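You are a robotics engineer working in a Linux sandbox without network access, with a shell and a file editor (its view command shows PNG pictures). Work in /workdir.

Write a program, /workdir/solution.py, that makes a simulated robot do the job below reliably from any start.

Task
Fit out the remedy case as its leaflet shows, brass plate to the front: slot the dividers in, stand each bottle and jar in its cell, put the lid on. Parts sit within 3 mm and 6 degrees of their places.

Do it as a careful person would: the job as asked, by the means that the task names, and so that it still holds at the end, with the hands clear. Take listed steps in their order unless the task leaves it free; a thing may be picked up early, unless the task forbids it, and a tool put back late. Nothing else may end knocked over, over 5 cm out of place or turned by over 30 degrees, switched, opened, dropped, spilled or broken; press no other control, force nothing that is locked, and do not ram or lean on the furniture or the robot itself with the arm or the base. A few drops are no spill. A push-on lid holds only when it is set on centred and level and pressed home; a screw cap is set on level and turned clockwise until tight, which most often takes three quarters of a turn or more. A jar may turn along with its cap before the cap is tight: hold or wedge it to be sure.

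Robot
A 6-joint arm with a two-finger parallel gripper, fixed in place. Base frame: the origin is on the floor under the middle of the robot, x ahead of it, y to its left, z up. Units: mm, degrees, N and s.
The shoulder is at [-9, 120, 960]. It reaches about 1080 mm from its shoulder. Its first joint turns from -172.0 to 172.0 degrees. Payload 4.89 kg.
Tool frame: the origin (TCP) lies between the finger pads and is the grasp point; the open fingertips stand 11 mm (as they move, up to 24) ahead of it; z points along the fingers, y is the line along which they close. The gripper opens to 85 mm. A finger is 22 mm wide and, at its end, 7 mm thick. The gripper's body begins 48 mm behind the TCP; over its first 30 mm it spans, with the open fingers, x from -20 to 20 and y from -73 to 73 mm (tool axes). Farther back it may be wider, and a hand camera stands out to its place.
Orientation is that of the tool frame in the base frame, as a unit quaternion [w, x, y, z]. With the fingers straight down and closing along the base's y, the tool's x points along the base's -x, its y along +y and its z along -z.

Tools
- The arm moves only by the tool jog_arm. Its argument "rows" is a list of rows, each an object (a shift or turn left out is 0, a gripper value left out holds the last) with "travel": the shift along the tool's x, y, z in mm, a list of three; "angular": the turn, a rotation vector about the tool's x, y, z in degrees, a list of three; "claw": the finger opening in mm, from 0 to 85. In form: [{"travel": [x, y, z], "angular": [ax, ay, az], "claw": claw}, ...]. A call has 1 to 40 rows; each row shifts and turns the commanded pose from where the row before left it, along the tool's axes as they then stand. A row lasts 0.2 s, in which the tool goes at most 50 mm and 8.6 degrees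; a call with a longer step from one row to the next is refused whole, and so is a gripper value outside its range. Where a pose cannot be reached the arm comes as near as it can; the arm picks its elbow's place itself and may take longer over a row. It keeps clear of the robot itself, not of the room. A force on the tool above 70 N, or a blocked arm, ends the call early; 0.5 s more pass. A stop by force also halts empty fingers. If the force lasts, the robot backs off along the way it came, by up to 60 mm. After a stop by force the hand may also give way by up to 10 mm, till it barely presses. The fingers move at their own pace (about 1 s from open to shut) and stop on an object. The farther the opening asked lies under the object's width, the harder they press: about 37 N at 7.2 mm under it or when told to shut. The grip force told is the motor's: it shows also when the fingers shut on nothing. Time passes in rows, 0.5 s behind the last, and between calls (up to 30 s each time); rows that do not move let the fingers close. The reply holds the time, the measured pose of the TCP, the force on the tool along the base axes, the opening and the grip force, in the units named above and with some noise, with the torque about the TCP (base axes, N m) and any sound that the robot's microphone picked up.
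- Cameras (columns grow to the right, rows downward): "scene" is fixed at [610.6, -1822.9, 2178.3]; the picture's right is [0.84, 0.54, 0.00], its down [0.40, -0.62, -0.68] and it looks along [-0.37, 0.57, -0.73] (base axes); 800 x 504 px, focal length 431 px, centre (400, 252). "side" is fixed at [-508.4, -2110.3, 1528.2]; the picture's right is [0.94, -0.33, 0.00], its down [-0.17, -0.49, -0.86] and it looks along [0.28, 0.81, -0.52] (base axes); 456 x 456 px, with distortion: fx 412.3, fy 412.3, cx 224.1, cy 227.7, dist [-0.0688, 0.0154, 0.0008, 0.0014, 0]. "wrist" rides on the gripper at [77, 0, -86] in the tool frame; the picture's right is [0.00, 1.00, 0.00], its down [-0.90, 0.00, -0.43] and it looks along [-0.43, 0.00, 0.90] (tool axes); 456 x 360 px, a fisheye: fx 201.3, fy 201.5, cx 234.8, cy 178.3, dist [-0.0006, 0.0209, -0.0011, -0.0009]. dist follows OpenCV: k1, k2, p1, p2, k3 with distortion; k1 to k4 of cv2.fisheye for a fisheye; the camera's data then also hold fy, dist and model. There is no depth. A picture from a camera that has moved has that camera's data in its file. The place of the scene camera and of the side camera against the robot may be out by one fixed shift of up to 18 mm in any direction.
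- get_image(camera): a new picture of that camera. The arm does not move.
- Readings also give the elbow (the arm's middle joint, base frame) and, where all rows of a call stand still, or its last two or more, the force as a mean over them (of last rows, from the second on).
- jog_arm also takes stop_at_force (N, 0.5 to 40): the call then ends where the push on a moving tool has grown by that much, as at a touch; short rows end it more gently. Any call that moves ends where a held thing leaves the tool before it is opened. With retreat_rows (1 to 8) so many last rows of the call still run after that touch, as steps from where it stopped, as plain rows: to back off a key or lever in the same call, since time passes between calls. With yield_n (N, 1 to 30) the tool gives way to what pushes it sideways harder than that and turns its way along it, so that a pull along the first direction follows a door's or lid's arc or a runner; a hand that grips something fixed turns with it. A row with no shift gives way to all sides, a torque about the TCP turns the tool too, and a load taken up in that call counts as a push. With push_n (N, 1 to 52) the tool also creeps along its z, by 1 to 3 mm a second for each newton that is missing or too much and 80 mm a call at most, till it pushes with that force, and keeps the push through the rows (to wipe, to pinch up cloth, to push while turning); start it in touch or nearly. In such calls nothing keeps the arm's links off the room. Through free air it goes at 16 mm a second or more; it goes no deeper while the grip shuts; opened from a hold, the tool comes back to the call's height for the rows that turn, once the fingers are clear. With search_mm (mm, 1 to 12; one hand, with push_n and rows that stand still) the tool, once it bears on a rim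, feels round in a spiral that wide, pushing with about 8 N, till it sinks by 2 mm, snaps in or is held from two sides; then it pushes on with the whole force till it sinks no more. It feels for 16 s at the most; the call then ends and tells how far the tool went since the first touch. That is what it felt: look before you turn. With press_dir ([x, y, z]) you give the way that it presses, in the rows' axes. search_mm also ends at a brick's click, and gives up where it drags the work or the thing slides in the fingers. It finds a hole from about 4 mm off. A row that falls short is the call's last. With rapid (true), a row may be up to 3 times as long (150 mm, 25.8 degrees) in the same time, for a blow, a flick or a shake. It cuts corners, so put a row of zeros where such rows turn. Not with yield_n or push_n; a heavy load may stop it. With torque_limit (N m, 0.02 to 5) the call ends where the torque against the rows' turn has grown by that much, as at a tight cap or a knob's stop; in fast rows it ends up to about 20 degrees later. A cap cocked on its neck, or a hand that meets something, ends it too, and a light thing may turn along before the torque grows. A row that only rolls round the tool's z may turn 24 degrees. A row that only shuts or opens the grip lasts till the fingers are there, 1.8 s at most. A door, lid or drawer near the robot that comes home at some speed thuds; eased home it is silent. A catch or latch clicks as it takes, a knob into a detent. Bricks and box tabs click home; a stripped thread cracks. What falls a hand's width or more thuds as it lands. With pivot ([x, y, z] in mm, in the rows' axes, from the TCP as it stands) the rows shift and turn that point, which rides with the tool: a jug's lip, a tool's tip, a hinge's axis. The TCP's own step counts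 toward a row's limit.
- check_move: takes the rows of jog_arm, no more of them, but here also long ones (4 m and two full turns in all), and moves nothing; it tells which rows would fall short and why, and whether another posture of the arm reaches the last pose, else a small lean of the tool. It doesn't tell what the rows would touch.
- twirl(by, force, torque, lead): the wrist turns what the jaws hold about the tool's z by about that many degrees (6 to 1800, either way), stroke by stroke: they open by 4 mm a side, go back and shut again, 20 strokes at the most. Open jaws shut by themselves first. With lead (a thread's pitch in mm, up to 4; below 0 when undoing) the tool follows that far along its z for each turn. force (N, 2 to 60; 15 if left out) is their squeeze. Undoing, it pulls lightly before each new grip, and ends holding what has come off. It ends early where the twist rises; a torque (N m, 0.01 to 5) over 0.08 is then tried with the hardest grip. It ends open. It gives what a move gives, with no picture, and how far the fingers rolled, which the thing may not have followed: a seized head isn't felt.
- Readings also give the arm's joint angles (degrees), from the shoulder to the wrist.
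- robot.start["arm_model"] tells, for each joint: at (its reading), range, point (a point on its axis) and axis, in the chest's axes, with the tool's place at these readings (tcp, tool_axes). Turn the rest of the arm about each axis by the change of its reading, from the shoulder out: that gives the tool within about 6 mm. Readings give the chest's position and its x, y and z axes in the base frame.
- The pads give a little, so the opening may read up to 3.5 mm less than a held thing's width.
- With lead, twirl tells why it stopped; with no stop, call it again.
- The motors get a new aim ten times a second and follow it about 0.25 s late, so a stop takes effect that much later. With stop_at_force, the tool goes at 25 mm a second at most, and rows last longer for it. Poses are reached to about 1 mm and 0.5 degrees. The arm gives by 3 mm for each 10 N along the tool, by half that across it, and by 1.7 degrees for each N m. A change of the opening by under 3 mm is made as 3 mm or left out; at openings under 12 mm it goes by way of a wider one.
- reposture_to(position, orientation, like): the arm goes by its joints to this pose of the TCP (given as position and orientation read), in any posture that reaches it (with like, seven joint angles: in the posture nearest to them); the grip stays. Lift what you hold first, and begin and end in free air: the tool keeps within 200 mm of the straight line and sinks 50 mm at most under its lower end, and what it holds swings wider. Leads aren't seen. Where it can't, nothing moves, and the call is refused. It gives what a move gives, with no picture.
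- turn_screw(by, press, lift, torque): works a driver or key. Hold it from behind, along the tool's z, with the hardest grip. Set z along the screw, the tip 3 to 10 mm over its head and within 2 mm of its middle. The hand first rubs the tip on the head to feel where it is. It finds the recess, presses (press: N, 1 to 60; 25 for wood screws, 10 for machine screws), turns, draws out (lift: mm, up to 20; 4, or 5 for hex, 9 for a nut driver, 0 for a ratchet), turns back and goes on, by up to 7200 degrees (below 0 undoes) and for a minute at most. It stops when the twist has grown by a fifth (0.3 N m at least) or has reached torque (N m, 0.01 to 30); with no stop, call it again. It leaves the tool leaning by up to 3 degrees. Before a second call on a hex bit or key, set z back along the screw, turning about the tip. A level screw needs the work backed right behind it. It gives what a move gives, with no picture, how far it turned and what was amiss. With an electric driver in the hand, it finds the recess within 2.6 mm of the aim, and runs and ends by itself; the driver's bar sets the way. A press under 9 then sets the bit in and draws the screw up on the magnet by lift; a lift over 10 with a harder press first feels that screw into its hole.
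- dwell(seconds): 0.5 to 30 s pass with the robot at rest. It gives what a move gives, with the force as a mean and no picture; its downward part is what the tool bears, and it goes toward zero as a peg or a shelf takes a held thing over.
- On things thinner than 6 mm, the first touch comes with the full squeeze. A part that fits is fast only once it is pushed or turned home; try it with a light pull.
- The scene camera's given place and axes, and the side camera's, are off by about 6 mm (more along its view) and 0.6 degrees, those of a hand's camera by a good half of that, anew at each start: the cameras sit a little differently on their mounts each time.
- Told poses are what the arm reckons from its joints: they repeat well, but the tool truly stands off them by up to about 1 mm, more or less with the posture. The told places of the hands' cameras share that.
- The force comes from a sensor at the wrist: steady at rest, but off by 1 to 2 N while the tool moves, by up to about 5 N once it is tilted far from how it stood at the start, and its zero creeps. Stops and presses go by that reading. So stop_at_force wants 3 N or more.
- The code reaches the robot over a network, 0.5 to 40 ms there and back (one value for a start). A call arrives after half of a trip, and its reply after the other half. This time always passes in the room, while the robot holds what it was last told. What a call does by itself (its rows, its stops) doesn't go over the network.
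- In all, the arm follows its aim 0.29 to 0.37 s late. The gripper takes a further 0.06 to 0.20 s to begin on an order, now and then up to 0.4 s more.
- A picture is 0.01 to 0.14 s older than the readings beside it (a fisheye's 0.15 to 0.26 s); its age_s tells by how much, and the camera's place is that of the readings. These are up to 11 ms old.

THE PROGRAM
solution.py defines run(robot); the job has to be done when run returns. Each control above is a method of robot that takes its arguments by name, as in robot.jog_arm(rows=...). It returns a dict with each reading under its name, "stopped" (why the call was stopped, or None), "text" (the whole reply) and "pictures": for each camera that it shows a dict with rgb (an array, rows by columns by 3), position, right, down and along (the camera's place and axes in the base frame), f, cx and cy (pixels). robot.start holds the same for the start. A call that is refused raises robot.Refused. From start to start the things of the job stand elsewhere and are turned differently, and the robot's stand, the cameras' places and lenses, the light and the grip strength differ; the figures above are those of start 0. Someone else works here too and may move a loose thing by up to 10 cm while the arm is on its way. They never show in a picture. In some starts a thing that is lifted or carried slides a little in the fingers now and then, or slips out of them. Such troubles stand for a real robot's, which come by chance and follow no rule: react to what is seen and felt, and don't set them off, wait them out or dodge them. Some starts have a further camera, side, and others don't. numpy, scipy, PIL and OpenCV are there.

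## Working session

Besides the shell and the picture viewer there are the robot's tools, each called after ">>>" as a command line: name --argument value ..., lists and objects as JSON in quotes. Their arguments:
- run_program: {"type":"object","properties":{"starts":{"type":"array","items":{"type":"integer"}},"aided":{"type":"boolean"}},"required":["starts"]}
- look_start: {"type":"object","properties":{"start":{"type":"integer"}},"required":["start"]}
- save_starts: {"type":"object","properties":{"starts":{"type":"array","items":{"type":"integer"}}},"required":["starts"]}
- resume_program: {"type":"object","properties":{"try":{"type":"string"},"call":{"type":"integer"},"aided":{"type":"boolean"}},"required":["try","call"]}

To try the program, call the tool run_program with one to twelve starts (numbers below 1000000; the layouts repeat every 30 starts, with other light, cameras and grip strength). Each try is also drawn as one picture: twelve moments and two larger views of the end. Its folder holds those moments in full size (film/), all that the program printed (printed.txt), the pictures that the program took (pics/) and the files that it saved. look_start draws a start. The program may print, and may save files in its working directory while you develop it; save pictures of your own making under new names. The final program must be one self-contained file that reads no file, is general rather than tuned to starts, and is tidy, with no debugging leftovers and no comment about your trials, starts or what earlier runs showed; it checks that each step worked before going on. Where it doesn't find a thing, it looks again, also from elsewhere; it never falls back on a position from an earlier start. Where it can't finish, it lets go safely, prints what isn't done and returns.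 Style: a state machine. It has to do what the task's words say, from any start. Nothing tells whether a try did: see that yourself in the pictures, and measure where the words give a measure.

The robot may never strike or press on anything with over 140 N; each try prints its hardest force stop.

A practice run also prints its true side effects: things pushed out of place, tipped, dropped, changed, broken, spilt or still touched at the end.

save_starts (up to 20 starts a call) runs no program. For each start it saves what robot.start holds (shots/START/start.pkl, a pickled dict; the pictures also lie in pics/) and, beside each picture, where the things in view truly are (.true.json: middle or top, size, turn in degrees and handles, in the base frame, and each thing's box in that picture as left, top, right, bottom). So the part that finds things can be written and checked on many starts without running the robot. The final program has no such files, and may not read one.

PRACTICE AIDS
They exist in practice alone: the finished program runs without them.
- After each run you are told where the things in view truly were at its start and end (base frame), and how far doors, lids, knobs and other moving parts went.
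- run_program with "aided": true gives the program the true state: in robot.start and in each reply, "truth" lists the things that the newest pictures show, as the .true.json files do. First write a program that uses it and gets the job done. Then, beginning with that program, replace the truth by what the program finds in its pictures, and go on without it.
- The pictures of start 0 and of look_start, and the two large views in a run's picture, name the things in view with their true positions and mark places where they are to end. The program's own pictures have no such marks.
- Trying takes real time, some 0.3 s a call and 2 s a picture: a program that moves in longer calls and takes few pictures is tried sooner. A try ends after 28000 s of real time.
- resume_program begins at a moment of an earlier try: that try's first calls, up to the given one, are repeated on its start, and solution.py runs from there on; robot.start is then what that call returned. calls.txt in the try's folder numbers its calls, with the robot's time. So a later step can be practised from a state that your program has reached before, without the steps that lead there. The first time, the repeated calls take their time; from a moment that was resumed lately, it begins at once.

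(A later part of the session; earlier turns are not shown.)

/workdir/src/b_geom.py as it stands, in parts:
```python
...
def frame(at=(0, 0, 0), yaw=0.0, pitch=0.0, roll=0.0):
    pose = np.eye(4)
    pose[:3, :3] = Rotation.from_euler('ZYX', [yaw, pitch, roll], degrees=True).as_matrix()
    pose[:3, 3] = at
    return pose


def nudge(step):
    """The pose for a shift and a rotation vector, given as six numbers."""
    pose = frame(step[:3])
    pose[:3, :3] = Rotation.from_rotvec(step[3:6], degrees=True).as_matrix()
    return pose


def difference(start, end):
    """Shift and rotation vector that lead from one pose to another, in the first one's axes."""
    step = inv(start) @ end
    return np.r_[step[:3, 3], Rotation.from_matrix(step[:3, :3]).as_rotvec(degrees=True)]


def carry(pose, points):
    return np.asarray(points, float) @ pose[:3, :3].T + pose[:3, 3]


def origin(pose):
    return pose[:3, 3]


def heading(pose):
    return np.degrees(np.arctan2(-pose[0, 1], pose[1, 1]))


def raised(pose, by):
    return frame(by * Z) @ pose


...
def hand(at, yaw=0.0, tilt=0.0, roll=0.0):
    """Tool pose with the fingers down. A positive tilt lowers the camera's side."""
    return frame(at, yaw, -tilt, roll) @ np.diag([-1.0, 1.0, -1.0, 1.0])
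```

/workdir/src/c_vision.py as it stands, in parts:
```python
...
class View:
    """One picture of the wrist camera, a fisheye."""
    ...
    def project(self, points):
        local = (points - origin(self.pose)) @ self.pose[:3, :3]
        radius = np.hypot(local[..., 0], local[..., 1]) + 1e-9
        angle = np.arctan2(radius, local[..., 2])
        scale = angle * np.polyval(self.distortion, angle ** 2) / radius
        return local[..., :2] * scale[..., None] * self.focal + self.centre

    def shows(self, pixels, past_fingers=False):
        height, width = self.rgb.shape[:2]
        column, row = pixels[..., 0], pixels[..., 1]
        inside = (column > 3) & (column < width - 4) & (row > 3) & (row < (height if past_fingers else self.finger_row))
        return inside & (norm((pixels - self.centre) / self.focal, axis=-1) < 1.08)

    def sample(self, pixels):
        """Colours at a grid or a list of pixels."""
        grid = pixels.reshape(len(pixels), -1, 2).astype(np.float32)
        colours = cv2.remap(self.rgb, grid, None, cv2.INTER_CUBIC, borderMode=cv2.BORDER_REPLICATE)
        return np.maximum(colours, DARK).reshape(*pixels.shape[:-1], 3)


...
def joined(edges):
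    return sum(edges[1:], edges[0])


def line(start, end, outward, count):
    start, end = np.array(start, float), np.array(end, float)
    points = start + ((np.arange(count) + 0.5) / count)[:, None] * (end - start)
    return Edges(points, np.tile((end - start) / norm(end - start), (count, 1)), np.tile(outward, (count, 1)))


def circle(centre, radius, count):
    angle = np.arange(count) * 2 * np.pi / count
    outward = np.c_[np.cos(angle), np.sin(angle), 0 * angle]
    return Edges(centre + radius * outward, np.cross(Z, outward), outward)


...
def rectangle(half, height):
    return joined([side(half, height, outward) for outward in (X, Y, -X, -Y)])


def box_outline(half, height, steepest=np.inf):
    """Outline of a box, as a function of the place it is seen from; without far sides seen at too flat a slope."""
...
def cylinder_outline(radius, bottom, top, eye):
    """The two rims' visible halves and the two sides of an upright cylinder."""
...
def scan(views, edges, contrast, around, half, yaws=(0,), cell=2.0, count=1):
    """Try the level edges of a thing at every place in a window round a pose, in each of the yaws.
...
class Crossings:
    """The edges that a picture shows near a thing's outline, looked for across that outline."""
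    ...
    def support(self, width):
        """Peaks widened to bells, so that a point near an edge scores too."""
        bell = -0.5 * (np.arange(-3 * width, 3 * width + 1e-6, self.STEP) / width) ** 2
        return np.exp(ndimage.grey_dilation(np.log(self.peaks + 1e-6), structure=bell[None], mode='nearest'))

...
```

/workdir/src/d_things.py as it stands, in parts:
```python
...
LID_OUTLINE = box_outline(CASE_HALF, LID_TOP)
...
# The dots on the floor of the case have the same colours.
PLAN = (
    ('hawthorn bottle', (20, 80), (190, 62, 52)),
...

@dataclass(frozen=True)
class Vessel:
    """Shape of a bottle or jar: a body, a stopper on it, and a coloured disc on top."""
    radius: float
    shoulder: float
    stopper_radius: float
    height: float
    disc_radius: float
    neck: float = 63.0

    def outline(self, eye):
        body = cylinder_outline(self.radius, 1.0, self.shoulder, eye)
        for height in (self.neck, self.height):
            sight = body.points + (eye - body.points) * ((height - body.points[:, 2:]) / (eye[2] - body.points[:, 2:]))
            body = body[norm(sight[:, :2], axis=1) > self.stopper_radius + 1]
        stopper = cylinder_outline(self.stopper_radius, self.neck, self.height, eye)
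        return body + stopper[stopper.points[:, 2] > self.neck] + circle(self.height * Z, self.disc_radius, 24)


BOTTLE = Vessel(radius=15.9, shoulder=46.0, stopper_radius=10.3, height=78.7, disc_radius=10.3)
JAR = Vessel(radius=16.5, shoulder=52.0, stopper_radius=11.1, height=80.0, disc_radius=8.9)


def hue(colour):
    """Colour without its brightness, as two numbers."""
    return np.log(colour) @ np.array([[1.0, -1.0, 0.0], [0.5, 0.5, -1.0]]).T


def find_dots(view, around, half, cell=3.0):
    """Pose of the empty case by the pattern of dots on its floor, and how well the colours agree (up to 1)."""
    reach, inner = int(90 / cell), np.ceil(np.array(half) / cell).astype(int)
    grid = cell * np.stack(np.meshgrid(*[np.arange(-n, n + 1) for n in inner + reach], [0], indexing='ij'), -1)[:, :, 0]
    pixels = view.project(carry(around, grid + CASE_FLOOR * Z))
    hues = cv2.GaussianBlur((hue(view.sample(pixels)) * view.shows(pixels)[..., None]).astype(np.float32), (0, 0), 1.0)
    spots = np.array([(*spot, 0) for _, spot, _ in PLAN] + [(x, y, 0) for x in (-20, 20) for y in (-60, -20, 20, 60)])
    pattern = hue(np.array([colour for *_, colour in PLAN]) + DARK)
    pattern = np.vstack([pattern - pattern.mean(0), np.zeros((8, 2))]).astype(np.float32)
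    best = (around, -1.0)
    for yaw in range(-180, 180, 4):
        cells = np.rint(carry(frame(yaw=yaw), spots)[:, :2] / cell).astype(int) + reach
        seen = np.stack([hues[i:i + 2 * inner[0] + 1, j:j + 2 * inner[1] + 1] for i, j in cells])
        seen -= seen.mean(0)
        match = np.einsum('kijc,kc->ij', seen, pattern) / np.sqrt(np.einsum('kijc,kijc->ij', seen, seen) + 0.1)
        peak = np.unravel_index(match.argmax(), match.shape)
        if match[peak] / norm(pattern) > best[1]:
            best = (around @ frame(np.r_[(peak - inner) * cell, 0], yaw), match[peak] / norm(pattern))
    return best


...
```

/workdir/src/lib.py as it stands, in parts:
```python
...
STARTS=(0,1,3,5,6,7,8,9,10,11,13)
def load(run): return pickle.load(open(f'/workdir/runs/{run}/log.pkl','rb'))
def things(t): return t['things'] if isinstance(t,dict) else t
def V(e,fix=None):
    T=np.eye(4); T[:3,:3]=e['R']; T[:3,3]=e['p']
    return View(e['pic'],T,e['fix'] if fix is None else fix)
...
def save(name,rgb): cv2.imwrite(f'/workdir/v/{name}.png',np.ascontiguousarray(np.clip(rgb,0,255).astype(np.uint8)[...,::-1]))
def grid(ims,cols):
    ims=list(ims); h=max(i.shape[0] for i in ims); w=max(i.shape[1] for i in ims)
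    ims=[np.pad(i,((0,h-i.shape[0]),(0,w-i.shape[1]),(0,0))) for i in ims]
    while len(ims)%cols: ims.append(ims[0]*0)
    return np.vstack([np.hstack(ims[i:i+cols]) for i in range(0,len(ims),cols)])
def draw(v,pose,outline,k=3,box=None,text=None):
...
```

View /workdir/v/a.png

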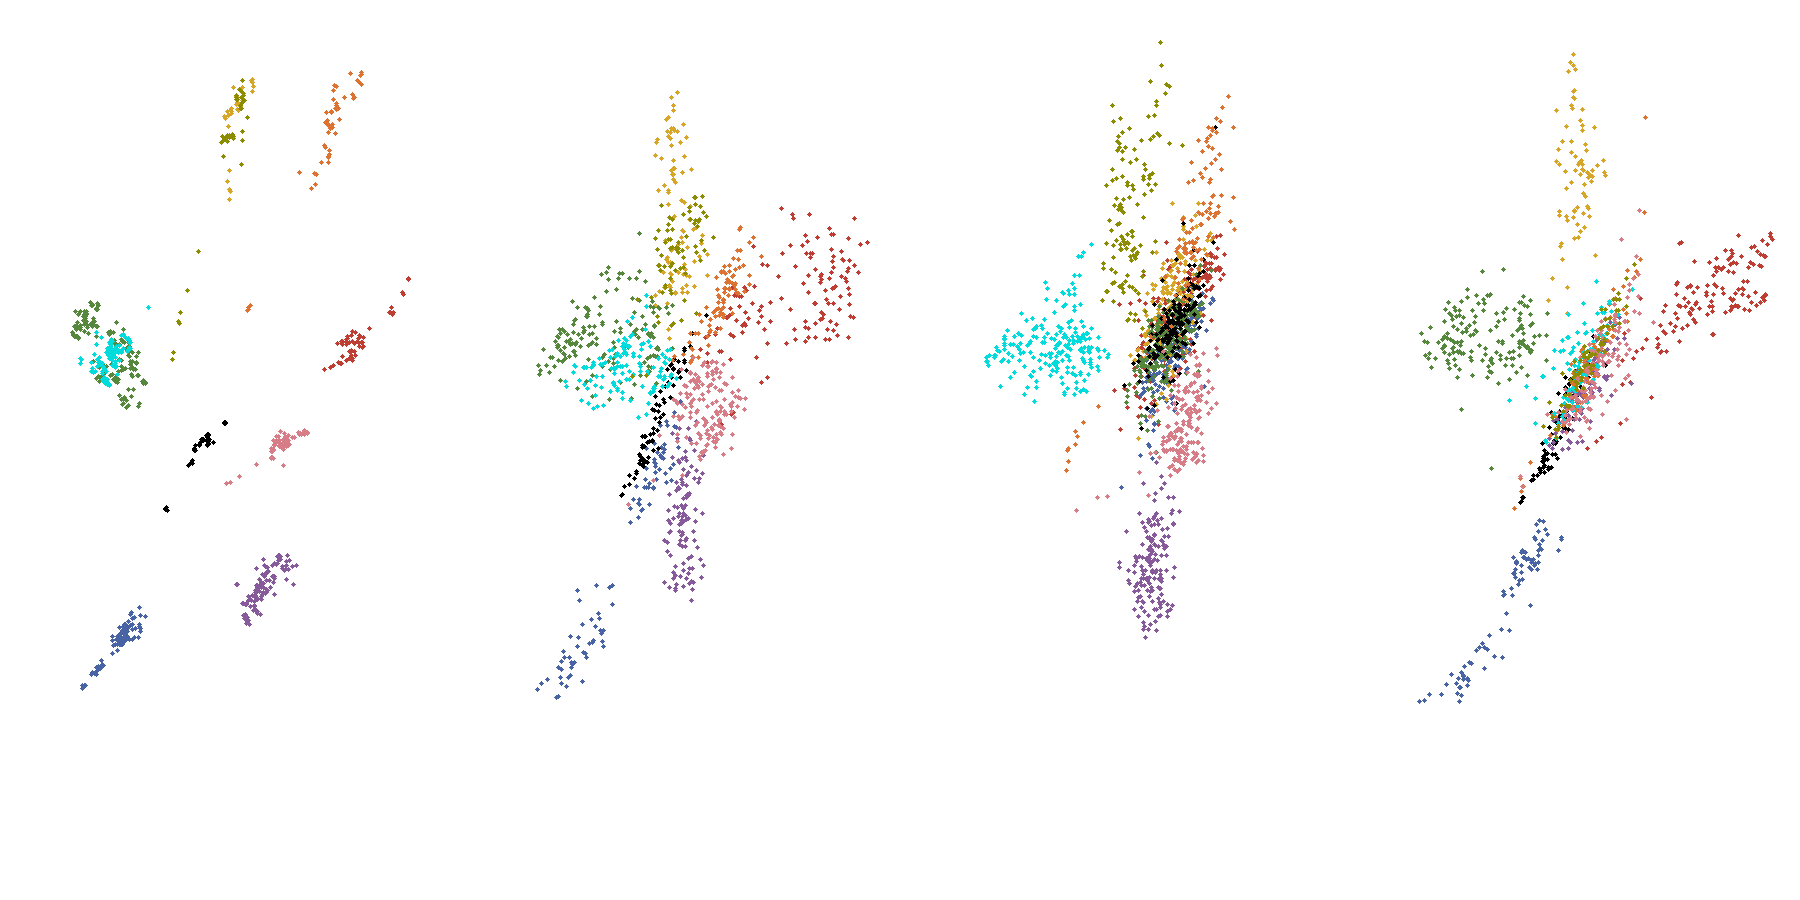

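```bash
cd /workdir/src; python - <<'E'
s=open('d_things.py').read()
a=s.index("PLAN = ("); b=s.index("DOTS = ")
s=s[:a]+'''RED, BLUE, YELLOW, GREEN, WHITE = (198, 72, 62), (75, 98, 145), (210, 155, 40), (92, 125, 62), (208, 180, 158)
VIOLET, ORANGE, PINK, AMBER, CORK = (110, 68, 120), (185, 85, 26), (200, 116, 124), (88, 52, 32), (145, 105, 75)
PLAN = (
    ('hawthorn bottle', (20, 80), RED), ('valerian bottle', (20, 40), BLUE), ('arnica bottle', (20, 0), YELLOW),
    ('thyme bottle', (20, -40), GREEN), ('yarrow bottle', (20, -80), WHITE),
    ('violet jar', (-20, 80), VIOLET), ('marigold jar', (-20, 40), ORANGE), ('sage jar', (-20, 0), GREEN),
    ('rose jar', (-20, -40), PINK), ('linden jar', (-20, -80), YELLOW),
)
'''+s[b:]
b=s.index('def find_dots')
s=s[:b]+'''def vessel_colours(views, pose):
    """Colours seen on the top, the shoulder and the stopper's side of a vessel, as three lists."""
    patches = [[], [], []]
    for view in views:
        eye = carry(inv(pose), origin(view.pose))
        angles = np.arctan2(eye[1], eye[0]) + np.radians([-50, -25, 0, 25, 50])
        facing = np.c_[np.cos(angles), np.sin(angles), 0 * angles]
        side_on = norm(eye[:2]) > 0.25 * (eye[2] - 70)
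        for patch, radius, height in list(zip(patches, (4.0, 15.0, 10.5), (79.0, 53.0, 71.0)))[:2 + side_on]:
            pixels = view.project(carry(pose, radius * facing + height * Z))
            patch.extend(view.sample(pixels)[view.shows(pixels, past_fingers=view is views[-1])])
    return [np.reshape(patch, (-1, 3)) for patch in patches]


def colour_miss(seen, expected):
    """How far patches of seen colours are from the expected ones. Glare and blur may only bleach a colour."""
    total, count = 0.0, 0.0
    for colours, wanted, weight in zip(seen, np.array(expected) + DARK, (2.0, 1.0, 1.0)):
        if len(colours):
            glare = colours.max(1) > 250
            pale = np.where(glare[:, None], 0.0, hue(np.array(WHITE) + DARK))
            hues, full = hue(colours) - pale, hue(wanted) - pale
            depth = np.clip(np.sum(hues * full, 1) / (np.sum(full * full, 1) + 1e-6), np.where(glare, 0.1, 0.65), 1.25)
            miss = np.minimum(norm((hues - depth[:, None] * full) * [1.0, 0.6], axis=1), 0.4)
            trust = np.where(glare, 0.3, 1.0)
            total, count = total + weight * np.mean(trust * miss), count + weight * np.mean(trust)
    if not (len(seen[0]) and len(seen[1])):
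        return 1.0
    darker = np.log(np.median(seen[0].sum(1)) / np.median(seen[1].sum(1)))
    wanted = np.log((sum(expected[0]) + 3 * DARK) / (sum(expected[1]) + 3 * DARK))
    return total / count + 0.15 * np.clip(max(wanted - darker - 0.25, darker - wanted - 0.5), 0, 0.5)


'''+s[b:]
open('d_things.py','w').write(s)
E
cat > t_v6.py <<'E'
from lib import *
CAL=pickle.load(open('cals.pkl','rb'))
EXP=[(c,AMBER,c) if i<5 else (c,c,CORK) for i,(*_,c) in enumerate(PLAN)]
E=circle(79.5*Z,10.2,24)
for s in STARTS:
    L=load(f'010_start{s}'); C,fix=CAL[s]
    T=[frame((*[t for t in things(L[0]['truth']) if n.split()[0] in t['name']][0]['centre'][:2],C[2,3])) for n,*_ in PLAN]
    vs=[V(L[i],fix) for i in (0,1,7,8)]
    r=scan(vs,E,None,C@frame((-50,0,0)),(200,480),cell=1.5,count=30)
    cost=[];ps=[]
    for p,q in r:
        near=[v for v in vs[1:] if gap(v.pose,p)<260]
        if not near: continue
        f=[fit(near,p,M.outline,None,[4,4,0,0,0,0]) for M in (BOTTLE,JAR)]
        c,q=max(f,key=lambda x:x[1]); p=p@c
        seen=vessel_colours(near,p); cost.append([colour_miss(seen,e)+0.5*max(0,0.55-q) for e in EXP]); ps.append(p)
    cost=np.array(cost); k,j=linear_sum_assignment(cost.T)
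    d=np.array([gap(ps[b],T[a]) for a,b in zip(k,j)]); 
    false=[cost[i].min() for i,p in enumerate(ps) if min(gap(p,t) for t in T)>10]
    own=[];mar=[]
    for i,(n,*_) in enumerate(PLAN):
        n=n.split()[0]; vv=[V([e for e in L if e['tag']==tag+' '+n][0],fix) for tag in('look','over')]
        seen=vessel_colours(vv,T[i]); c=np.array([colour_miss(seen,e) for e in EXP]); own.append(c[i]); mar.append(np.delete(c,i).min()-c[i])
    print(s,'maxd %.1f'%d.max(),'cost',np.sort(cost[j,k])[-2:],'false',np.sort(false)[:2],'| close own',np.max(own).round(2),'margin',np.array(mar))
E
python t_v6.py
cat > t_r.py <<'E'
from lib import *
CAL=pickle.load(open('cals.pkl','rb'))
for name,at,half,h,con,tags in (('short',(36.3,250.3),(49.5,76),13,BLUER,('look short','over short')),('long',(128.6,250),(12.5,109),12,BLUER,('look long','over long')),('lid',(90,-255),(49,109),51,BRIGHTER,('look lid',))):
  for s in STARTS:
    L=load(f'010_start{s}'); C,fix=CAL[s]; P=C@frame((*at,0)); t=time.time()
    vs=[V(L[i],fix) for i in ((1,7) if name!='lid' else (1,8))]
    r=scan(vs,rectangle(half,h)+rectangle(half,0),con,P@frame((17,-23,0),7),(110,110),yaws=range(-30,31,3),count=4)
    f=[]
    for p,q in r:
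        c,q2=fit(vs,p,box_outline(half,h),con,[8,8,0,0,0,3]); f.append((q2,q,p@c))
    f.sort(key=lambda x:-x[0]); G=f[0][2]
    other=[x[0] for x in f if gap(x[2],G)>3]
    cl=[V([e for e in L if e['tag']==tag][0],fix) for tag in tags if any(e['tag']==tag for e in L)]
    c,q=fit(cl,G,box_outline(half,h),con,[4,4,0,0,0,2])
    print(name,s,difference(P,G)[[0,1,5]],'fit %.2f scan %.2f next %.2f'%(f[0][0],f[0][1],max(other,default=0)),'close',difference(P,G@c)[[0,1,5]],'%.2f'%q)
E
python t_r.py
```

```text
0 maxd 1.5 cost [0.11 0.11] false [0.21 0.25] | close own 0.1 margin [0.14 0.28 0.11 0.15 0.18 0.17 0.07 0.17 0.19 0.03]
1 maxd 2.9 cost [0.08 0.1 ] false [0.22 0.25] | close own 0.08 margin [0.26 0.27 0.21 0.17 0.18 0.2  0.22 0.19 0.19 0.22]
3 maxd 2.4 cost [0.07 0.07] false [0.22 0.23] | close own 0.08 margin [0.23 0.28 0.2  0.18 0.11 0.19 0.2  0.2  0.19 0.2 ]
5 maxd 1.8 cost [0.08 0.09] false [0.2  0.22] | close own 0.07 margin [0.25 0.26 0.15 0.18 0.   0.2  0.03 0.21 0.17 0.21]
6 maxd 1.8 cost [0.19 0.2 ] false [0.25 0.25] | close own 0.24 margin [ 0.12  0.21 -0.03  0.18 -0.02  0.21  0.03  0.19  0.14  0.07]
7 maxd 1.5 cost [0.09 0.11] false [0.21 0.24] | close own 0.12 margin [ 0.24  0.22  0.08  0.18  0.    0.17 -0.03  0.14  0.14  0.11]
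8 maxd 1.3 cost [0.11 0.13] false [0.19 0.24] | close own 0.09 margin [0.23 0.26 0.16 0.17 0.17 0.15 0.24 0.21 0.21 0.1 ]
9 maxd 1.8 cost [0.09 0.1 ] false [0.22 0.26] | close own 0.07 margin [0.13 0.26 0.22 0.17 0.14 0.15 0.22 0.2  0.2  0.04]
10 maxd 1.0 cost [0.07 0.13] false [0.22 0.24] | close own 0.07 margin [0.28 0.26 0.22 0.15 0.18 0.2  0.26 0.2  0.19 0.22]
11 maxd 2.2 cost [0.11 0.12] false [0.21 0.23] | close own 0.14 margin [0.2  0.23 0.2  0.17 0.17 0.14 0.25 0.16 0.21 0.06]
13 maxd 2.6 cost [0.12 0.16] false [0.18 0.3 ] | close own 0.08 margin [0.25 0.19 0.17 0.17 0.12 0.14 0.2  0.19 0.13 0.18]
short 0 [-0.45  0.35  0.09] fit 0.52 scan 0.35 next 0.39 close [-0.02  0.5  -0.17] 0.42
short 1 [-0.18  0.5  -0.25] fit 0.46 scan 0.24 next 0.23 close [0.48 0.87 0.2 ] 0.34
short 3 [-2.03  0.58 -0.07] fit 0.43 scan 0.30 next 0.30 close [1.05 0.79 0.39] 0.40
short 5 [-2.28  0.59 -0.17] fit 0.46 scan 0.27 next 0.24 close [0.37 0.43 0.07] 0.36
short 6 [ 0.55  1.03 -0.9 ] fit 0.41 scan 0.19 next 0.36 close [0.11 0.51 0.77] 0.28
short 7 [ 0.06  0.46 -0.84] fit 0.49 scan 0.27 next 0.40 close [-0.1   0.11 -0.12] 0.42
short 8 [ 0.27  0.86 -0.59] fit 0.43 scan 0.29 next 0.34 close [ 1.12  0.14 -0.69] 0.35
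short 9 [-0.65  1.09 -0.08] fit 0.44 scan 0.29 next 0.28 close [ 0.69  0.61 -0.07] 0.37
short 10 [-0.37  0.48 -0.26] fit 0.55 scan 0.32 next 0.36 close [0.12 0.37 0.06] 0.43
short 11 [-2.71  1.21 -0.15] fit 0.46 scan 0.27 next 0.28 close [-0.32  0.05  0.19] 0.40
short 13 [ 0.35  0.39 -0.43] fit 0.38 scan 0.23 next 0.33 close [ 0.68  8.28 -0.33] 0.27
long 0 [ 0.37  0.89 -0.07] fit 0.54 scan 0.17 next 0.35 close [ 0.01 -0.27  0.32] 0.54
long 1 [ 1.13  1.7  -0.14] fit 0.55 scan 0.14 next 0.25 close [-0.87 -0.01 -0.48] 0.44
long 3 [ 1.49  0.48 -0.48] fit 0.65 scan 0.22 next 0.21 close [ 1.01 -0.21 -0.31] 0.57
long 5 [ 0.69  0.09 -0.02] fit 0.56 scan 0.23 next 0.35 close [ 0.43 -0.5  -0.08] 0.58
long 6 [-3.25  1.63  2.83] fit 0.34 scan 0.15 next 0.25 close [-1.79  0.4   0.28] 0.39
long 7 [0.45 0.87 0.21] fit 0.63 scan 0.17 next 0.20 close [-0.28  0.19 -0.61] 0.51
long 8 [0.97 1.28 0.29] fit 0.61 scan 0.17 next 0.32 close [ 0.32 -0.2  -0.21] 0.49
long 9 [ 1.88  2.34 -0.14] fit 0.60 scan 0.17 next 0.29 close [ 0.42 -0.52 -0.  ] 0.52
long 10 [ 2.56  0.65 -1.23] fit 0.51 scan 0.14 next 0.28 close [-0.67 -0.32  0.41] 0.52
long 11 [ 0.26  1.58 -0.17] fit 0.58 scan 0.20 next 0.35 close [-0.72 -0.01 -0.16] 0.59
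long 13 [ 0.95 -0.42 -0.41] fit 0.55 scan 0.16 next 0.39 close [0.29 0.4  0.06] 0.38
lid 0 [-0.15 -0.37 -0.23] fit 0.75 scan 0.24 next 0.67 close [ 1.18 -0.05 -0.08] 0.67
lid 1 [ 0.08 -0.53 -0.09] fit 0.93 scan 0.28 next 0.61 close [-0.45 -0.25  0.07] 0.82
lid 3 [-0.04 -0.53 -0.35] fit 0.88 scan 0.27 next 0.49 close [-0.47 -0.49  0.13] 0.69
lid 5 [ 0.28 -0.53 -0.12] fit 0.84 scan 0.26 next 0.52 close [-0.19 -0.27 -0.12] 0.76
lid 6 [-0.04 -0.37 -0.14] fit 0.83 scan 0.25 next 0.66 close [ 1.05 -0.    0.28] 0.71
lid 7 [ 0.11  0.09 -0.05] fit 0.86 scan 0.28 next 0.65 close [0.58 0.12 0.25] 0.79
lid 8 [-0.47  0.08 -0.08] fit 0.77 scan 0.24 next 0.53 close [-0.03  0.08  0.02] 0.70
lid 9 [ 0.55 -0.23 -0.41] fit 0.79 scan 0.22 next 0.60 close [-0.    0.32 -0.09] 0.69
lid 10 [-0.01 -0.77 -0.11] fit 0.91 scan 0.27 next 0.62 close [-0.4   0.    0.22] 0.81
lid 11 [ 0.4  -0.36  0.12] fit 0.82 scan 0.26 next 0.62 close [ 1.22 -0.14 -0.23] 0.79
lid 13 [-0.27 -0.56 -0.28] fit 0.77 scan 0.28 next 0.48 close [ 0.22  0.07 -0.  ] 0.81
```

```bash
cd /workdir/src; cat >> d_things.py <<'E'

PLATE_HEIGHT, PLATE_HALF_THICK = 40.0, 1.5


def plate_outline(half_length):
    """Outline of a divider, which is long along its x: both top edges and, seen from beside, the two ends."""
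    def outline(eye):
        corners = np.array([[-half_length, 0, PLATE_HEIGHT], [half_length, 0, PLATE_HEIGHT]])
        edges = [line(*(corners + PLATE_HALF_THICK * outward), outward, 20) for outward in (Y, -Y)]
        if abs(eye[1]) > 30:
            edges += [line(corner, corner - 24 * Z, outward, 5) for corner, outward in zip(corners, (-X, X))]
        return joined(edges)
    return outline


def plate_tip_outline(half_length):
    """What shows of a divider in the hand: the sides of its top edge, and the end that points away from the hand."""
    def outline(eye):
        tip = np.array([-half_length, 0, 0 if eye[0] < -half_length else PLATE_HEIGHT])
        top = np.array([[-half_length, 0, PLATE_HEIGHT], [0, 0, PLATE_HEIGHT]])
        sides = [line(*(top + PLATE_HALF_THICK * outward), outward, 8) for outward in (Y, -Y)]
        return joined(sides + [line(tip - 0.1 * Y, tip + 0.1 * Y, -X - Z * (tip[2] == 0), 10)])
    return outline

E
cat > t_h.py <<'E'
from lib import *
CAL=pickle.load(open('cals.pkl','rb'))
def stat(name,o):
    o=np.array(o); print(name,len(o),'med',np.median(o,0),'sd',o.std(0),'\n   min',o.min(0),'max',o.max(0))
o1=[];o2=[];ov=[];ol=[];os_=[];olg=[]
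for s in STARTS:
    L=load(f'010_start{s}'); C,fix=CAL[s]
    for i,e in enumerate(L):
        tag=e['tag']
        if tag.split()[0] not in('over','hand'): continue
        n=tag.split()[1]; v=V(e,fix)
        t=min([t for t in things(e['truth']) if n in t['name']],key=lambda t:norm(np.array(t['centre'][:2])-e['p'][:2]))
        H={'short':40,'long':40,'lid':87}.get(n,80 if 'jar' in t['name'] else 78)
        P=frame(np.array(t['centre'])-[0,0,H/2-(C[2,3]-752)],heading(C)+(-90 if n=='long' else 0))
        if tag.startswith('over') and n in('short','long') and t['tilt']<2:
            G=P@frame((1,1.5,0),1)
            c,q=fit([V(L[i-1],fix),v],G,plate_outline(40.5 if n=='short' else 100.5),None,[1,3,0,0,0,1.5]); (o1 if n=='short' else o2).append([*difference(P,G@c)[[0,1,5]],q])
        if tag.startswith('hand '):
            if n in('short','long'):
                h=40.5 if n=='short' else 100.5
                c,q=fit([v],P,plate_tip_outline(h),None,[3,1,0,0,0,0]); (os_ if n=='short' else olg).append([*difference(P,P@c)[:2],q])
            elif n=='lid':
                c,q=fit([v],P,LID_OUTLINE,None,[2,3,3,3,2,1],pivot=(0,0,80),past_fingers=False); ol.append([*difference(P,P@c),q])
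            else:
                M=JAR if H==80 else BOTTLE
                c,q=fit([v],P,M.outline,None,[3,1,4,1,5,0],pivot=(0,0,70),past_fingers=True); ov.append([*difference(P,P@c)[:5],q,H==80])
                if t['tilt']: print(s,n,t['tilt'],np.array(ov[-1]))
ov=np.array(ov)
stat('short in rack',o1);stat('long in rack',o2);stat('short hand',os_);stat('long hand',olg);stat('lid hand',ol);stat('bottle hand',ov[ov[:,-1]==0,:-1]);stat('jar hand',ov[ov[:,-1]==1,:-1])
E
python t_h.py
```

```text
0 thyme 1 [-0.6  -0.62  1.71 -0.54 -1.    0.69  0.  ]
0 marigold 1 [ 0.2   1.05 -2.    0.53  0.57  0.61  1.  ]
0 sage 1 [ 0.54  0.94 -1.55  0.17  0.73  0.64  1.  ]
0 linden 1 [-0.34 -0.47 -0.58 -0.81  0.02  0.64  1.  ]
1 arnica 1 [-0.64  0.17 -2.42 -0.46  1.4   0.65  0.  ]
1 sage 1 [-0.04 -0.54 -1.92 -0.55  0.71  0.57  1.  ]
3 violet 1 [-0.09 -0.33 -0.97 -0.8   0.68  0.58  1.  ]
3 sage 1 [-0.94  0.46 -1.33 -0.37  0.83  0.62  1.  ]
3 rose 1 [-0.56  0.93 -0.01 -0.15  0.56  0.47  1.  ]
3 linden 1 [-0.25  0.51 -0.7  -0.37  0.64  0.67  1.  ]
5 arnica 1 [-0.36 -0.28 -2.53 -0.3   1.31  0.68  0.  ]
5 violet 1 [-1.01  1.01  1.74  0.62 -1.5   0.54  1.  ]
5 rose 1 [-0.66  0.24  0.36  0.67  0.15  0.63  1.  ]
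7 hawthorn 1 [-2.52 -0.6   1.44 -0.73  0.02  0.67  0.  ]
7 arnica 1 [-1.42  0.24 -2.43  0.17  2.02  0.63  0.  ]
7 thyme 1 [-5.32 -0.94 -0.68 -0.76  4.03  0.62  0.  ]
7 violet 1 [-0.13 -0.42 -0.54 -0.58  0.22  0.7   1.  ]
8 valerian 1 [-0.85  0.07 -3.38 -0.42  1.96  0.68  0.  ]
8 arnica 1 [ 0.17  0.48 -4.1   0.54  1.54  0.64  0.  ]
8 linden 1 [-0.62 -0.65  0.83 -0.54 -1.1   0.56  1.  ]
9 hawthorn 1 [-1.4  -0.44  0.34 -0.39 -0.65  0.59  0.  ]
9 arnica 1 [ 1.22 -0.27 -3.85 -0.2   1.39  0.63  0.  ]
9 violet 1 [-0.78  0.03  2.51  0.08 -1.78  0.51  1.  ]
9 marigold 1 [-0.39  0.5   0.36  0.42 -1.33  0.48  1.  ]
9 sage 1 [-0.57 -0.45 -0.4  -0.45  0.52  0.64  1.  ]
10 valerian 1 [ 0.02  0.63 -1.53  0.03  0.67  0.66  0.  ]
10 thyme 1 [ 0.12  1.03 -2.43  0.68  0.88  0.64  0.  ]
11 violet 1 [ 0.42  0.29 -1.59 -0.59  0.77  0.59  1.  ]
13 valerian 1 [-0.51  1.81 -4.17  0.52  1.62  0.64  0.  ]
13 arnica 1 [ 0.5   1.31 -3.69  0.64  0.91  0.61  0.  ]
13 thyme 1 [-0.83  1.96 -3.11  0.39  1.2   0.64  0.  ]
13 yarrow 2 [ 0.34  0.73 -3.61  0.76  1.05  0.62  0.  ]
13 violet 1 [-1.2   2.22 -2.06  0.93  0.85  0.57  1.  ]
13 marigold 1 [-1.69  1.81  2.86  0.89  0.43  0.5   1.  ]
13 sage 1 [-0.55  2.15 -2.51  0.85  1.17  0.48  1.  ]
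13 rose 4 [-3.02  2.68  2.02  1.28  1.41  0.42  1.  ]
13 linden 2 [ 0.21  2.2   0.42  1.41 -1.22  0.48  1.  ]
short in rack 46 med [ 1.02  0.2  -0.    0.77] sd [0.03 0.59 0.3  0.07] 
   min [ 0.94 -0.99 -0.76  0.59] max [1.07 1.21 0.91 0.91]
long in rack 10 med [ 1.25  0.04 -0.06  0.66] sd [0.17 1.15 0.09 0.07] 
   min [ 1.   -1.17 -0.24  0.51] max [1.48 3.41 0.   0.75]
short hand 44 med [-0.    0.11  0.84] sd [0.5  0.42 0.07] 
   min [-2.49 -0.76  0.74] max [0.55 0.91 0.97]
long hand 9 med [-0.    0.19  0.57] sd [1.79 0.42 0.08] 
   min [-0.81 -0.    0.44] max [5.37 1.38 0.66]
lid hand 11 med [ 0.11  0.19 -0.02  0.37 -0.06  0.06  0.95] sd [0.55 0.56 0.57 0.28 0.22 0.24 0.03] 
   min [-0.97 -0.43 -1.11 -0.38 -0.24 -0.47  0.85] max [0.69 1.65 1.35 0.76 0.48 0.39 0.98]
bottle hand 55 med [-0.22  0.08 -2.47 -0.01  1.2   0.64] sd [2.38 0.69 1.53 0.38 1.54 0.04] 
   min [-7.71 -0.94 -4.94 -0.76 -1.    0.5 ] max [1.67 1.96 1.71 0.76 5.49 0.71]
jar hand 55 med [-0.2   0.11 -0.54 -0.17  0.47  0.62] sd [0.65 0.81 1.27 0.49 0.75 0.07] 
   min [-3.02 -1.46 -2.51 -0.81 -1.78  0.42] max [0.86 2.68 2.86 1.41 1.41 0.73]
```

```bash
cd /workdir/src; cat > t_h2.py <<'E'
from lib import *
CAL=pickle.load(open('cals.pkl','rb'))
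ims=[]
for s,n in ((7,'thyme'),(7,'hawthorn'),(8,'arnica'),(1,'yarrow'),(7,'sage'),(1,'linden')):
    L=load(f'010_start{s}'); C,fix=CAL[s]; e=[e for e in L if e['tag']=='hand '+n][0]; v=V(e,fix)
    t=[t for t in things(e['truth']) if n in t['name']][0]; H=80 if 'jar' in t['name'] else 78; M=JAR if H==80 else BOTTLE
    P=frame(np.array(t['centre'])-[0,0,H/2-(C[2,3]-752)],heading(C))
    ims.append(draw(v,P,M.outline,k=5,box=(64,110)))
save('a',grid(ims,6))
E
python t_h2.py
```

```text
(no output)
```

View /workdir/v/a.png

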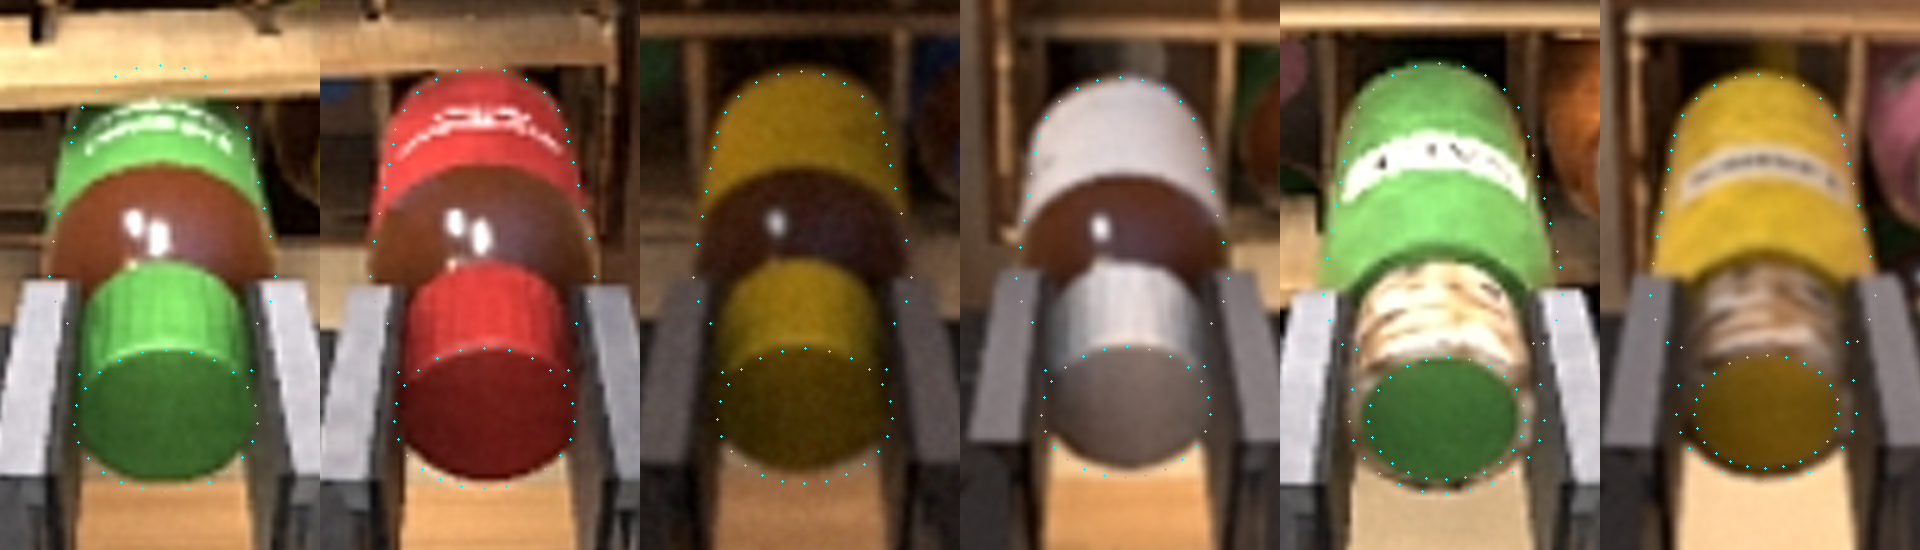

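```bash
cd /workdir/src; python - <<'E'
s=open('d_things.py').read()
a=s.index("@dataclass(frozen=True)\nclass Vessel"); b=s.index("def hue")
s=s[:a]+'''@dataclass(frozen=True)
class Vessel:
    """Shape of a bottle or jar: a body, a stopper on it, and a coloured disc on top."""
    radius: float
    foot: float
    shoulder: float
    stopper_radius: float
    neck: float
    height: float
    disc_radius: float
    label: float = None

    def outline(self, eye):
        body = cylinder_outline(self.radius, self.foot, self.shoulder, eye)
        if self.label:
            band = circle(self.label * Z, self.radius, 24)
            body += band[band.outward @ eye > 2 * self.radius]
        for height in (self.neck, self.height):
            sight = body.points + (eye - body.points) * ((height - body.points[:, 2:]) / (eye[2] - body.points[:, 2:]))
            body = body[norm(sight[:, :2], axis=1) > self.stopper_radius + 1]
        stopper = cylinder_outline(self.stopper_radius, self.neck, self.height, eye)
        return body + stopper + circle(self.height * Z, self.disc_radius, 24)


BOTTLE = Vessel(radius=15.9, foot=1.0, shoulder=46.0, stopper_radius=10.3, neck=62.0, height=78.0, disc_radius=10.3, label=43.0)
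JAR = Vessel(radius=16.5, foot=1.0, shoulder=52.0, stopper_radius=11.1, neck=64.0, height=80.0, disc_radius=8.9)


'''+s[b:]
open('d_things.py','w').write(s)
E
cat > t_v7.py <<'E'
from lib import *
import dataclasses as dc
CAL=pickle.load(open('cals.pkl','rb'))
data={0:[],1:[]}
for s in (0,1,3,5,6,8,10,11):
    L=load(f'010_start{s}'); C,fix=CAL[s]
    for i,(n,_,_) in enumerate(PLAN):
        n=n.split()[0]; es=[[e for e in L if e['tag']==tag+' '+n][-1] for tag in('look','over','hand')]
        t=[t for t in things(es[0]['truth']) if n in t['name']][0]
        data[i//5].append(([V(e,fix) for e in es[:2]],frame((*t['centre'][:2],C[2,3]),heading(C))))
        t=[t for t in things(es[2]['truth']) if n in t['name']][0]
        if t['tilt']==0: data[i//5].append(([V(es[2],fix)],frame(np.array(t['centre'])-[0,0,(39,40)[i//5]-(C[2,3]-752)],heading(C))))
for k,M in ((0,BOTTLE),(1,JAR)):
  for it in range(4):
    poses=[P@fit(vs,P,M.outline,None,[3,3,0,0,0,0],past_fingers=True)[0] for vs,P in data[k]]
    for f in ('foot','shoulder','neck','stopper_radius','height','disc_radius','radius')+(('label',) if k==0 else ()):
        sc=[]
        ds=np.array([-2,-1,0,1,2])*(.15 if 'radius' in f else 1.5 if f=='shoulder' else .4 if f=='height' else 1.0 if it<2 else .5)
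        for d in ds:
            M2=dc.replace(M,**{f:getattr(M,f)+d})
            sc.append(np.mean([Crossings(v,P,M2.outline,None,3,True).support(.5)[:,12].mean() for (vs,_),P in zip(data[k][::1],poses[::1]) for v in vs]))
        M=dc.replace(M,**{f:round(float(getattr(M,f)+ds[np.argmax(sc)]),2)})
  print(M,max(sc))
  o=[];o2=[]
  for vs,P in data[k]:
    if len(vs)==1:
        c,q=fit(vs,P,M.outline,None,[3,1,4,1,5,0],pivot=(0,0,70),past_fingers=True); o.append([*difference(P,P@c)[:5],q])
    else:
        o2.append(np.r_[[difference(P,P@fit([v],P,M.outline,None,[3,3,0,0,0,0])[0])[:2] for v in vs]].ravel())
  print(np.mean(o,0),np.std(o,0),np.min(o,0),np.max(o,0)); print(np.mean(o2,0),np.std(o2,0))
E
python t_v7.py
```

```text
Vessel(radius=15.9, foot=2.0, shoulder=47.5, stopper_radius=10.3, neck=60.5, height=78.0, disc_radius=10.3, label=44.0) 0.6056968466945158
[-1.13  0.09 -0.94 -0.08  1.14  0.65] [0.65 0.51 0.7  0.3  0.77 0.04] [-3.51 -0.7  -2.84 -0.7  -0.86  0.58] [-0.17  1.27  0.79  0.54  3.39  0.72]
[-0.33  0.14 -0.45  0.13] [0.45 0.48 0.43 0.47]
Vessel(radius=16.5, foot=1.5, shoulder=52.0, stopper_radius=10.95, neck=63.0, height=80.0, disc_radius=8.9, label=None) 0.5798586045183556
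[-0.31  0.13 -0.55 -0.08  0.55  0.62] [0.44 0.4  0.54 0.24 0.32 0.07] [-1.11 -0.41 -1.42 -0.47 -0.09  0.49] [0.57 0.97 0.93 0.54 1.44 0.72]
[0.15 0.07 0.16 0.11] [0.35 0.33 0.38 0.38]
```

```bash
cd /workdir/src; sed -i 's/^BOTTLE = .*/BOTTLE = Vessel(radius=15.9, foot=1.0, shoulder=47.0, stopper_radius=10.3, neck=60.0, height=78.0, disc_radius=10.3,\n                label=43.5)/; s/^JAR = .*/JAR = Vessel(radius=16.5, foot=1.0, shoulder=52.0, stopper_radius=11.0, neck=63.0, height=80.0, disc_radius=8.9)/' d_things.py
cat > e_arm.py <<'E'

# ------------------------------------------------------------------------------------------------ arm

TIP = 24.0                                   # the shut fingertips stand this far ahead of the TCP
CAMERA = np.array([77.0, 0.0, -86.0])        # place of the wrist camera in the tool frame
HAND_CORNERS = np.array([(x, y, TIP) for x in (-11, 11) for y in (-30, 30)]
                        + [(x, y, -48) for x in (-20, 20) for y in (-73, 73)]
                        + [(105, y, -66) for y in (-25, 25)])
HEADROOM = 104.0                             # over the mat, clear of all that stands on it


class Trouble(Exception):
    """A step did not work out."""


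class Dropped(Trouble):
    """The held part has left the fingers."""


class Arm:
    """Moves the tool along straight lines between poses and takes pictures."""

    def __init__(self, robot):
        self.robot = robot
        self.note(robot.start)
        self.aim = self.pose                # the commanded pose, from which rows are counted
        self.correction = np.zeros(6)       # of the camera's told place, in its own axes
        self.table = 750.0
        self.load = np.zeros((0, 3))        # corners of the held part in the tool frame

    def note(self, reply):
        self.pose = frame(reply['position'])
        self.pose[:3, :3] = Rotation.from_quat(np.roll(reply['orientation'], -1)).as_matrix()
        self.opening = reply['opening']

    def rows(self, way, step, turn=8.0):
        rows, start = [], self.aim
        for end in way:
            change = difference(start, end)
            count = max(1, int(np.ceil(max(norm(change[:3]) / step, norm(change[3:]) / turn))))
            for i in range(count):
                part = difference(nudge(change * i / count), nudge(change * (i + 1) / count))
                rows.append({'travel': part[:3].tolist(), 'angular': part[3:].tolist()})
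            start = end
        return rows

    def reaches(self, *way):
        return 'every row is in reach' in self.robot.check_move(rows=self.rows(way, 400.0, 60.0))['text']

    def move(self, *way, step=40.0, turn=8.0, touch=None, opening=None, rest=0):
        """Go through the poses, at most step mm a row. With touch, stop at that force and tell whether it came."""
        rows = self.rows(way, step, turn) + [{}] * rest
        if opening is not None:
            rows[0] = dict(rows[0], claw=opening)
        for first in range(0, len(rows), 40):
            reply = self.robot.jog_arm(rows=rows[first:first + 40], **({'stop_at_force': touch} if touch else {}))
            self.note(reply)
            stopped = reply['stopped'] or next((key for key in reply if key.startswith('out of reach')), None)
            if stopped:
                self.aim = self.pose
                if 'left the tool' in stopped:
                    raise Dropped('the part slipped out of the fingers')
                if 'as much as was asked' in stopped:
                    return True
                raise Trouble(stopped)
        self.aim = way[-1]
        lag = difference(self.aim, self.pose)
        if not touch and (norm(lag[:3]) > 1.2 or norm(lag[3:]) > 0.7):
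            self.aim = self.pose
        return False

    def settle(self, pose):
        """Take up what the arm falls short of a pose in free air."""
        for _ in range(4):
            lag = difference(pose, self.pose)
            if abs(lag[:3]).max() < 0.4 and abs(lag[3:]).max() < 0.3:
                break
            self.aim = self.aim @ nudge(0.7 * lag * (abs(lag) > 0.2))
            self.move(pose)

    def grip(self, opening):
        self.note(self.robot.jog_arm(rows=[{'claw': opening}]))

    def clear(self, pose):
        """The pose, raised as far as it takes to pass over everything with the hand and what it holds."""
        lowest = carry(pose, np.vstack([HAND_CORNERS, self.load]))[:, 2].min()
        return raised(pose, max(0.0, self.table + HEADROOM - lowest))

    def route(self, pose):
        change = difference(self.aim, pose)
        return [self.clear(self.aim @ nudge(change * share)) for share in (0, 0.25, 0.5, 0.75, 1)]

    def travel(self, pose, **options):
        """Go over everything to the place above a pose."""
        self.move(*self.route(pose), **options)

    def picture(self):
        return View(self.robot.get_image(camera='wrist')['pictures']['wrist'], self.pose, self.correction)

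    def look(self, at, distance, yaw, tilt=0.0, roll=0.0, opening=None):
        """Picture of a point, along the fingers. Where that is out of reach, the hand leans back toward the robot."""
        outward = np.r_[at[:2], 0] / norm(at[:2])
        for lean in (0, 8, 16, 24, 32, 42):
            pose = nudge(np.r_[at, lean * np.cross(outward, Z)]) @ hand((0, 0, 0), yaw, tilt, roll)
            pose = pose @ frame(-CAMERA - distance * Z)
            if self.reaches(*self.route(pose)):
                self.travel(pose, opening=opening, rest=1)
                return self.picture()
        raise Trouble('no viewpoint is in reach')

E
cat > x_reach.py <<'E'
def run(robot):
    a=Arm(robot); a.table=752
    t=robot.start['truth']; t=t['things'] if isinstance(t,dict) else t
    ld=[x for x in t if x['name']=='long divider'][0]
    P=frame((*ld['centre'][:2],755),ld['yaw']+90)
    a.travel(P@hand((-150,-100,150),-90),opening=20)
    for tilt,off in ((0,0),(20,0),(20,-60),(35,0),(35,-40),(35,-70),(45,-40),(45,-70),(55,-40),(55,-70)):
        G=P@hand((0,off,24),-90,-tilt)@frame((0,0,-24))
        best=[]
        for up in (0,25,105):
            lo,hi=-120,60
            for _ in range(6):
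                m=(lo+hi)/2
                if a.reaches(raised(P@frame((m,0,0))@inv(P)@G,up)): lo=m
                else: hi=m
            best.append(round(lo))
        print(tilt,off,best)
    print(robot.check_move(rows=a.rows([P@frame((60,0,0))@inv(P)@G],400,60))['text'][:600])
E
cat a_*.py b_*.py c_*.py d_*.py e_*.py x_reach.py > ../solution.py
```

```text
(no output)
```

>>> run_program --starts '[13]' --aided true

```text
start 13: the program ran to its end; ended at 5 s after 182 calls; force stops 0; side effects: none; picture: runs/011_start13/film.png
truly, at the start (base frame, mm): short divider middle [838.0, 456.0, 775.0], turned -86.0 degrees; short divider middle [841.0, 416.0, 775.0], turned -86.0 degrees; short divider middle [844.0, 376.0, 775.0], turned -86.0 degrees; short divider middle [847.0, 336.0, 775.0], turned -86.0 degrees; long divider middle [935.0, 403.0, 775.0], turned -86.0 degrees; hawthorn tincture bottle middle [724.0, -24.0, 791.0], turned -86.0 degrees; valerian tincture bottle middle [698.0, 385.0, 791.0], turned -86.0 degrees; arnica tincture bottle middle [803.0, -139.0, 791.0], turned -86.0 degrees; thyme tincture bottle middle [760.0, 299.0, 791.0], turned -86.0 degrees; yarrow tincture bottle middle [743.0, -204.0, 791.0], turned -86.0 degrees; corked violet jar middle [691.0, 475.0, 792.0], turned -86.0 degrees; corked marigold jar middle [816.0, -215.0, 792.0], turned 71.0 degrees; corked sage jar middle [734.0, -84.0, 792.0], turned -86.0 degrees; corked rose jar middle [680.0, 330.0, 792.0], turned 128.0 degrees; corked linden jar middle [796.0, -49.0, 792.0], turned -86.0 degrees; case lid middle [936.0, -104.0, 796.0], turned -86.0 degrees
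truly, at the end (base frame, mm): short divider middle [838.0, 456.0, 775.0], turned -86.0 degrees; short divider middle [841.0, 416.0, 775.0], turned -86.0 degrees; short divider middle [844.0, 376.0, 775.0], turned -86.0 degrees; short divider middle [847.0, 336.0, 775.0], turned -86.0 degrees; long divider middle [935.0, 403.0, 775.0], turned -86.0 degrees; hawthorn tincture bottle middle [724.0, -24.0, 791.0], turned -86.0 degrees; valerian tincture bottle middle [698.0, 385.0, 791.0], turned -86.0 degrees; arnica tincture bottle middle [803.0, -139.0, 791.0], turned -86.0 degrees; thyme tincture bottle middle [760.0, 299.0, 791.0], turned -86.0 degrees; yarrow tincture bottle middle [743.0, -204.0, 791.0], turned -86.0 degrees; corked violet jar middle [691.0, 475.0, 792.0], turned -86.0 degrees; corked marigold jar middle [816.0, -215.0, 792.0], turned 71.0 degrees; corked sage jar middle [734.0, -84.0, 792.0], turned -86.0 degrees; corked rose jar middle [680.0, 330.0, 792.0], turned 128.0 degrees; corked linden jar middle [796.0, -49.0, 792.0], turned -86.0 degrees; case lid middle [936.0, -104.0, 796.0], turned -86.0 degrees
0 0 [-41, -44, -61]
20 0 [-8, -10, -24]
20 -60 [7, 4, -10]
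35 0 [9, 7, -2]
35 -40 [15, 15, 4]
35 -70 [21, 18, 9]
45 -40 [21, 21, 15]
45 -70 [23, 23, 18]
55 -40 [23, 23, 21]
55 -70 [26, 26, 21]
would fall short: row 1 (row 1: joint 3 at its end (1 is at the shoulder); short by 42.0 mm and 10.0 degrees; no clear posture reaches the last pose from here)
```

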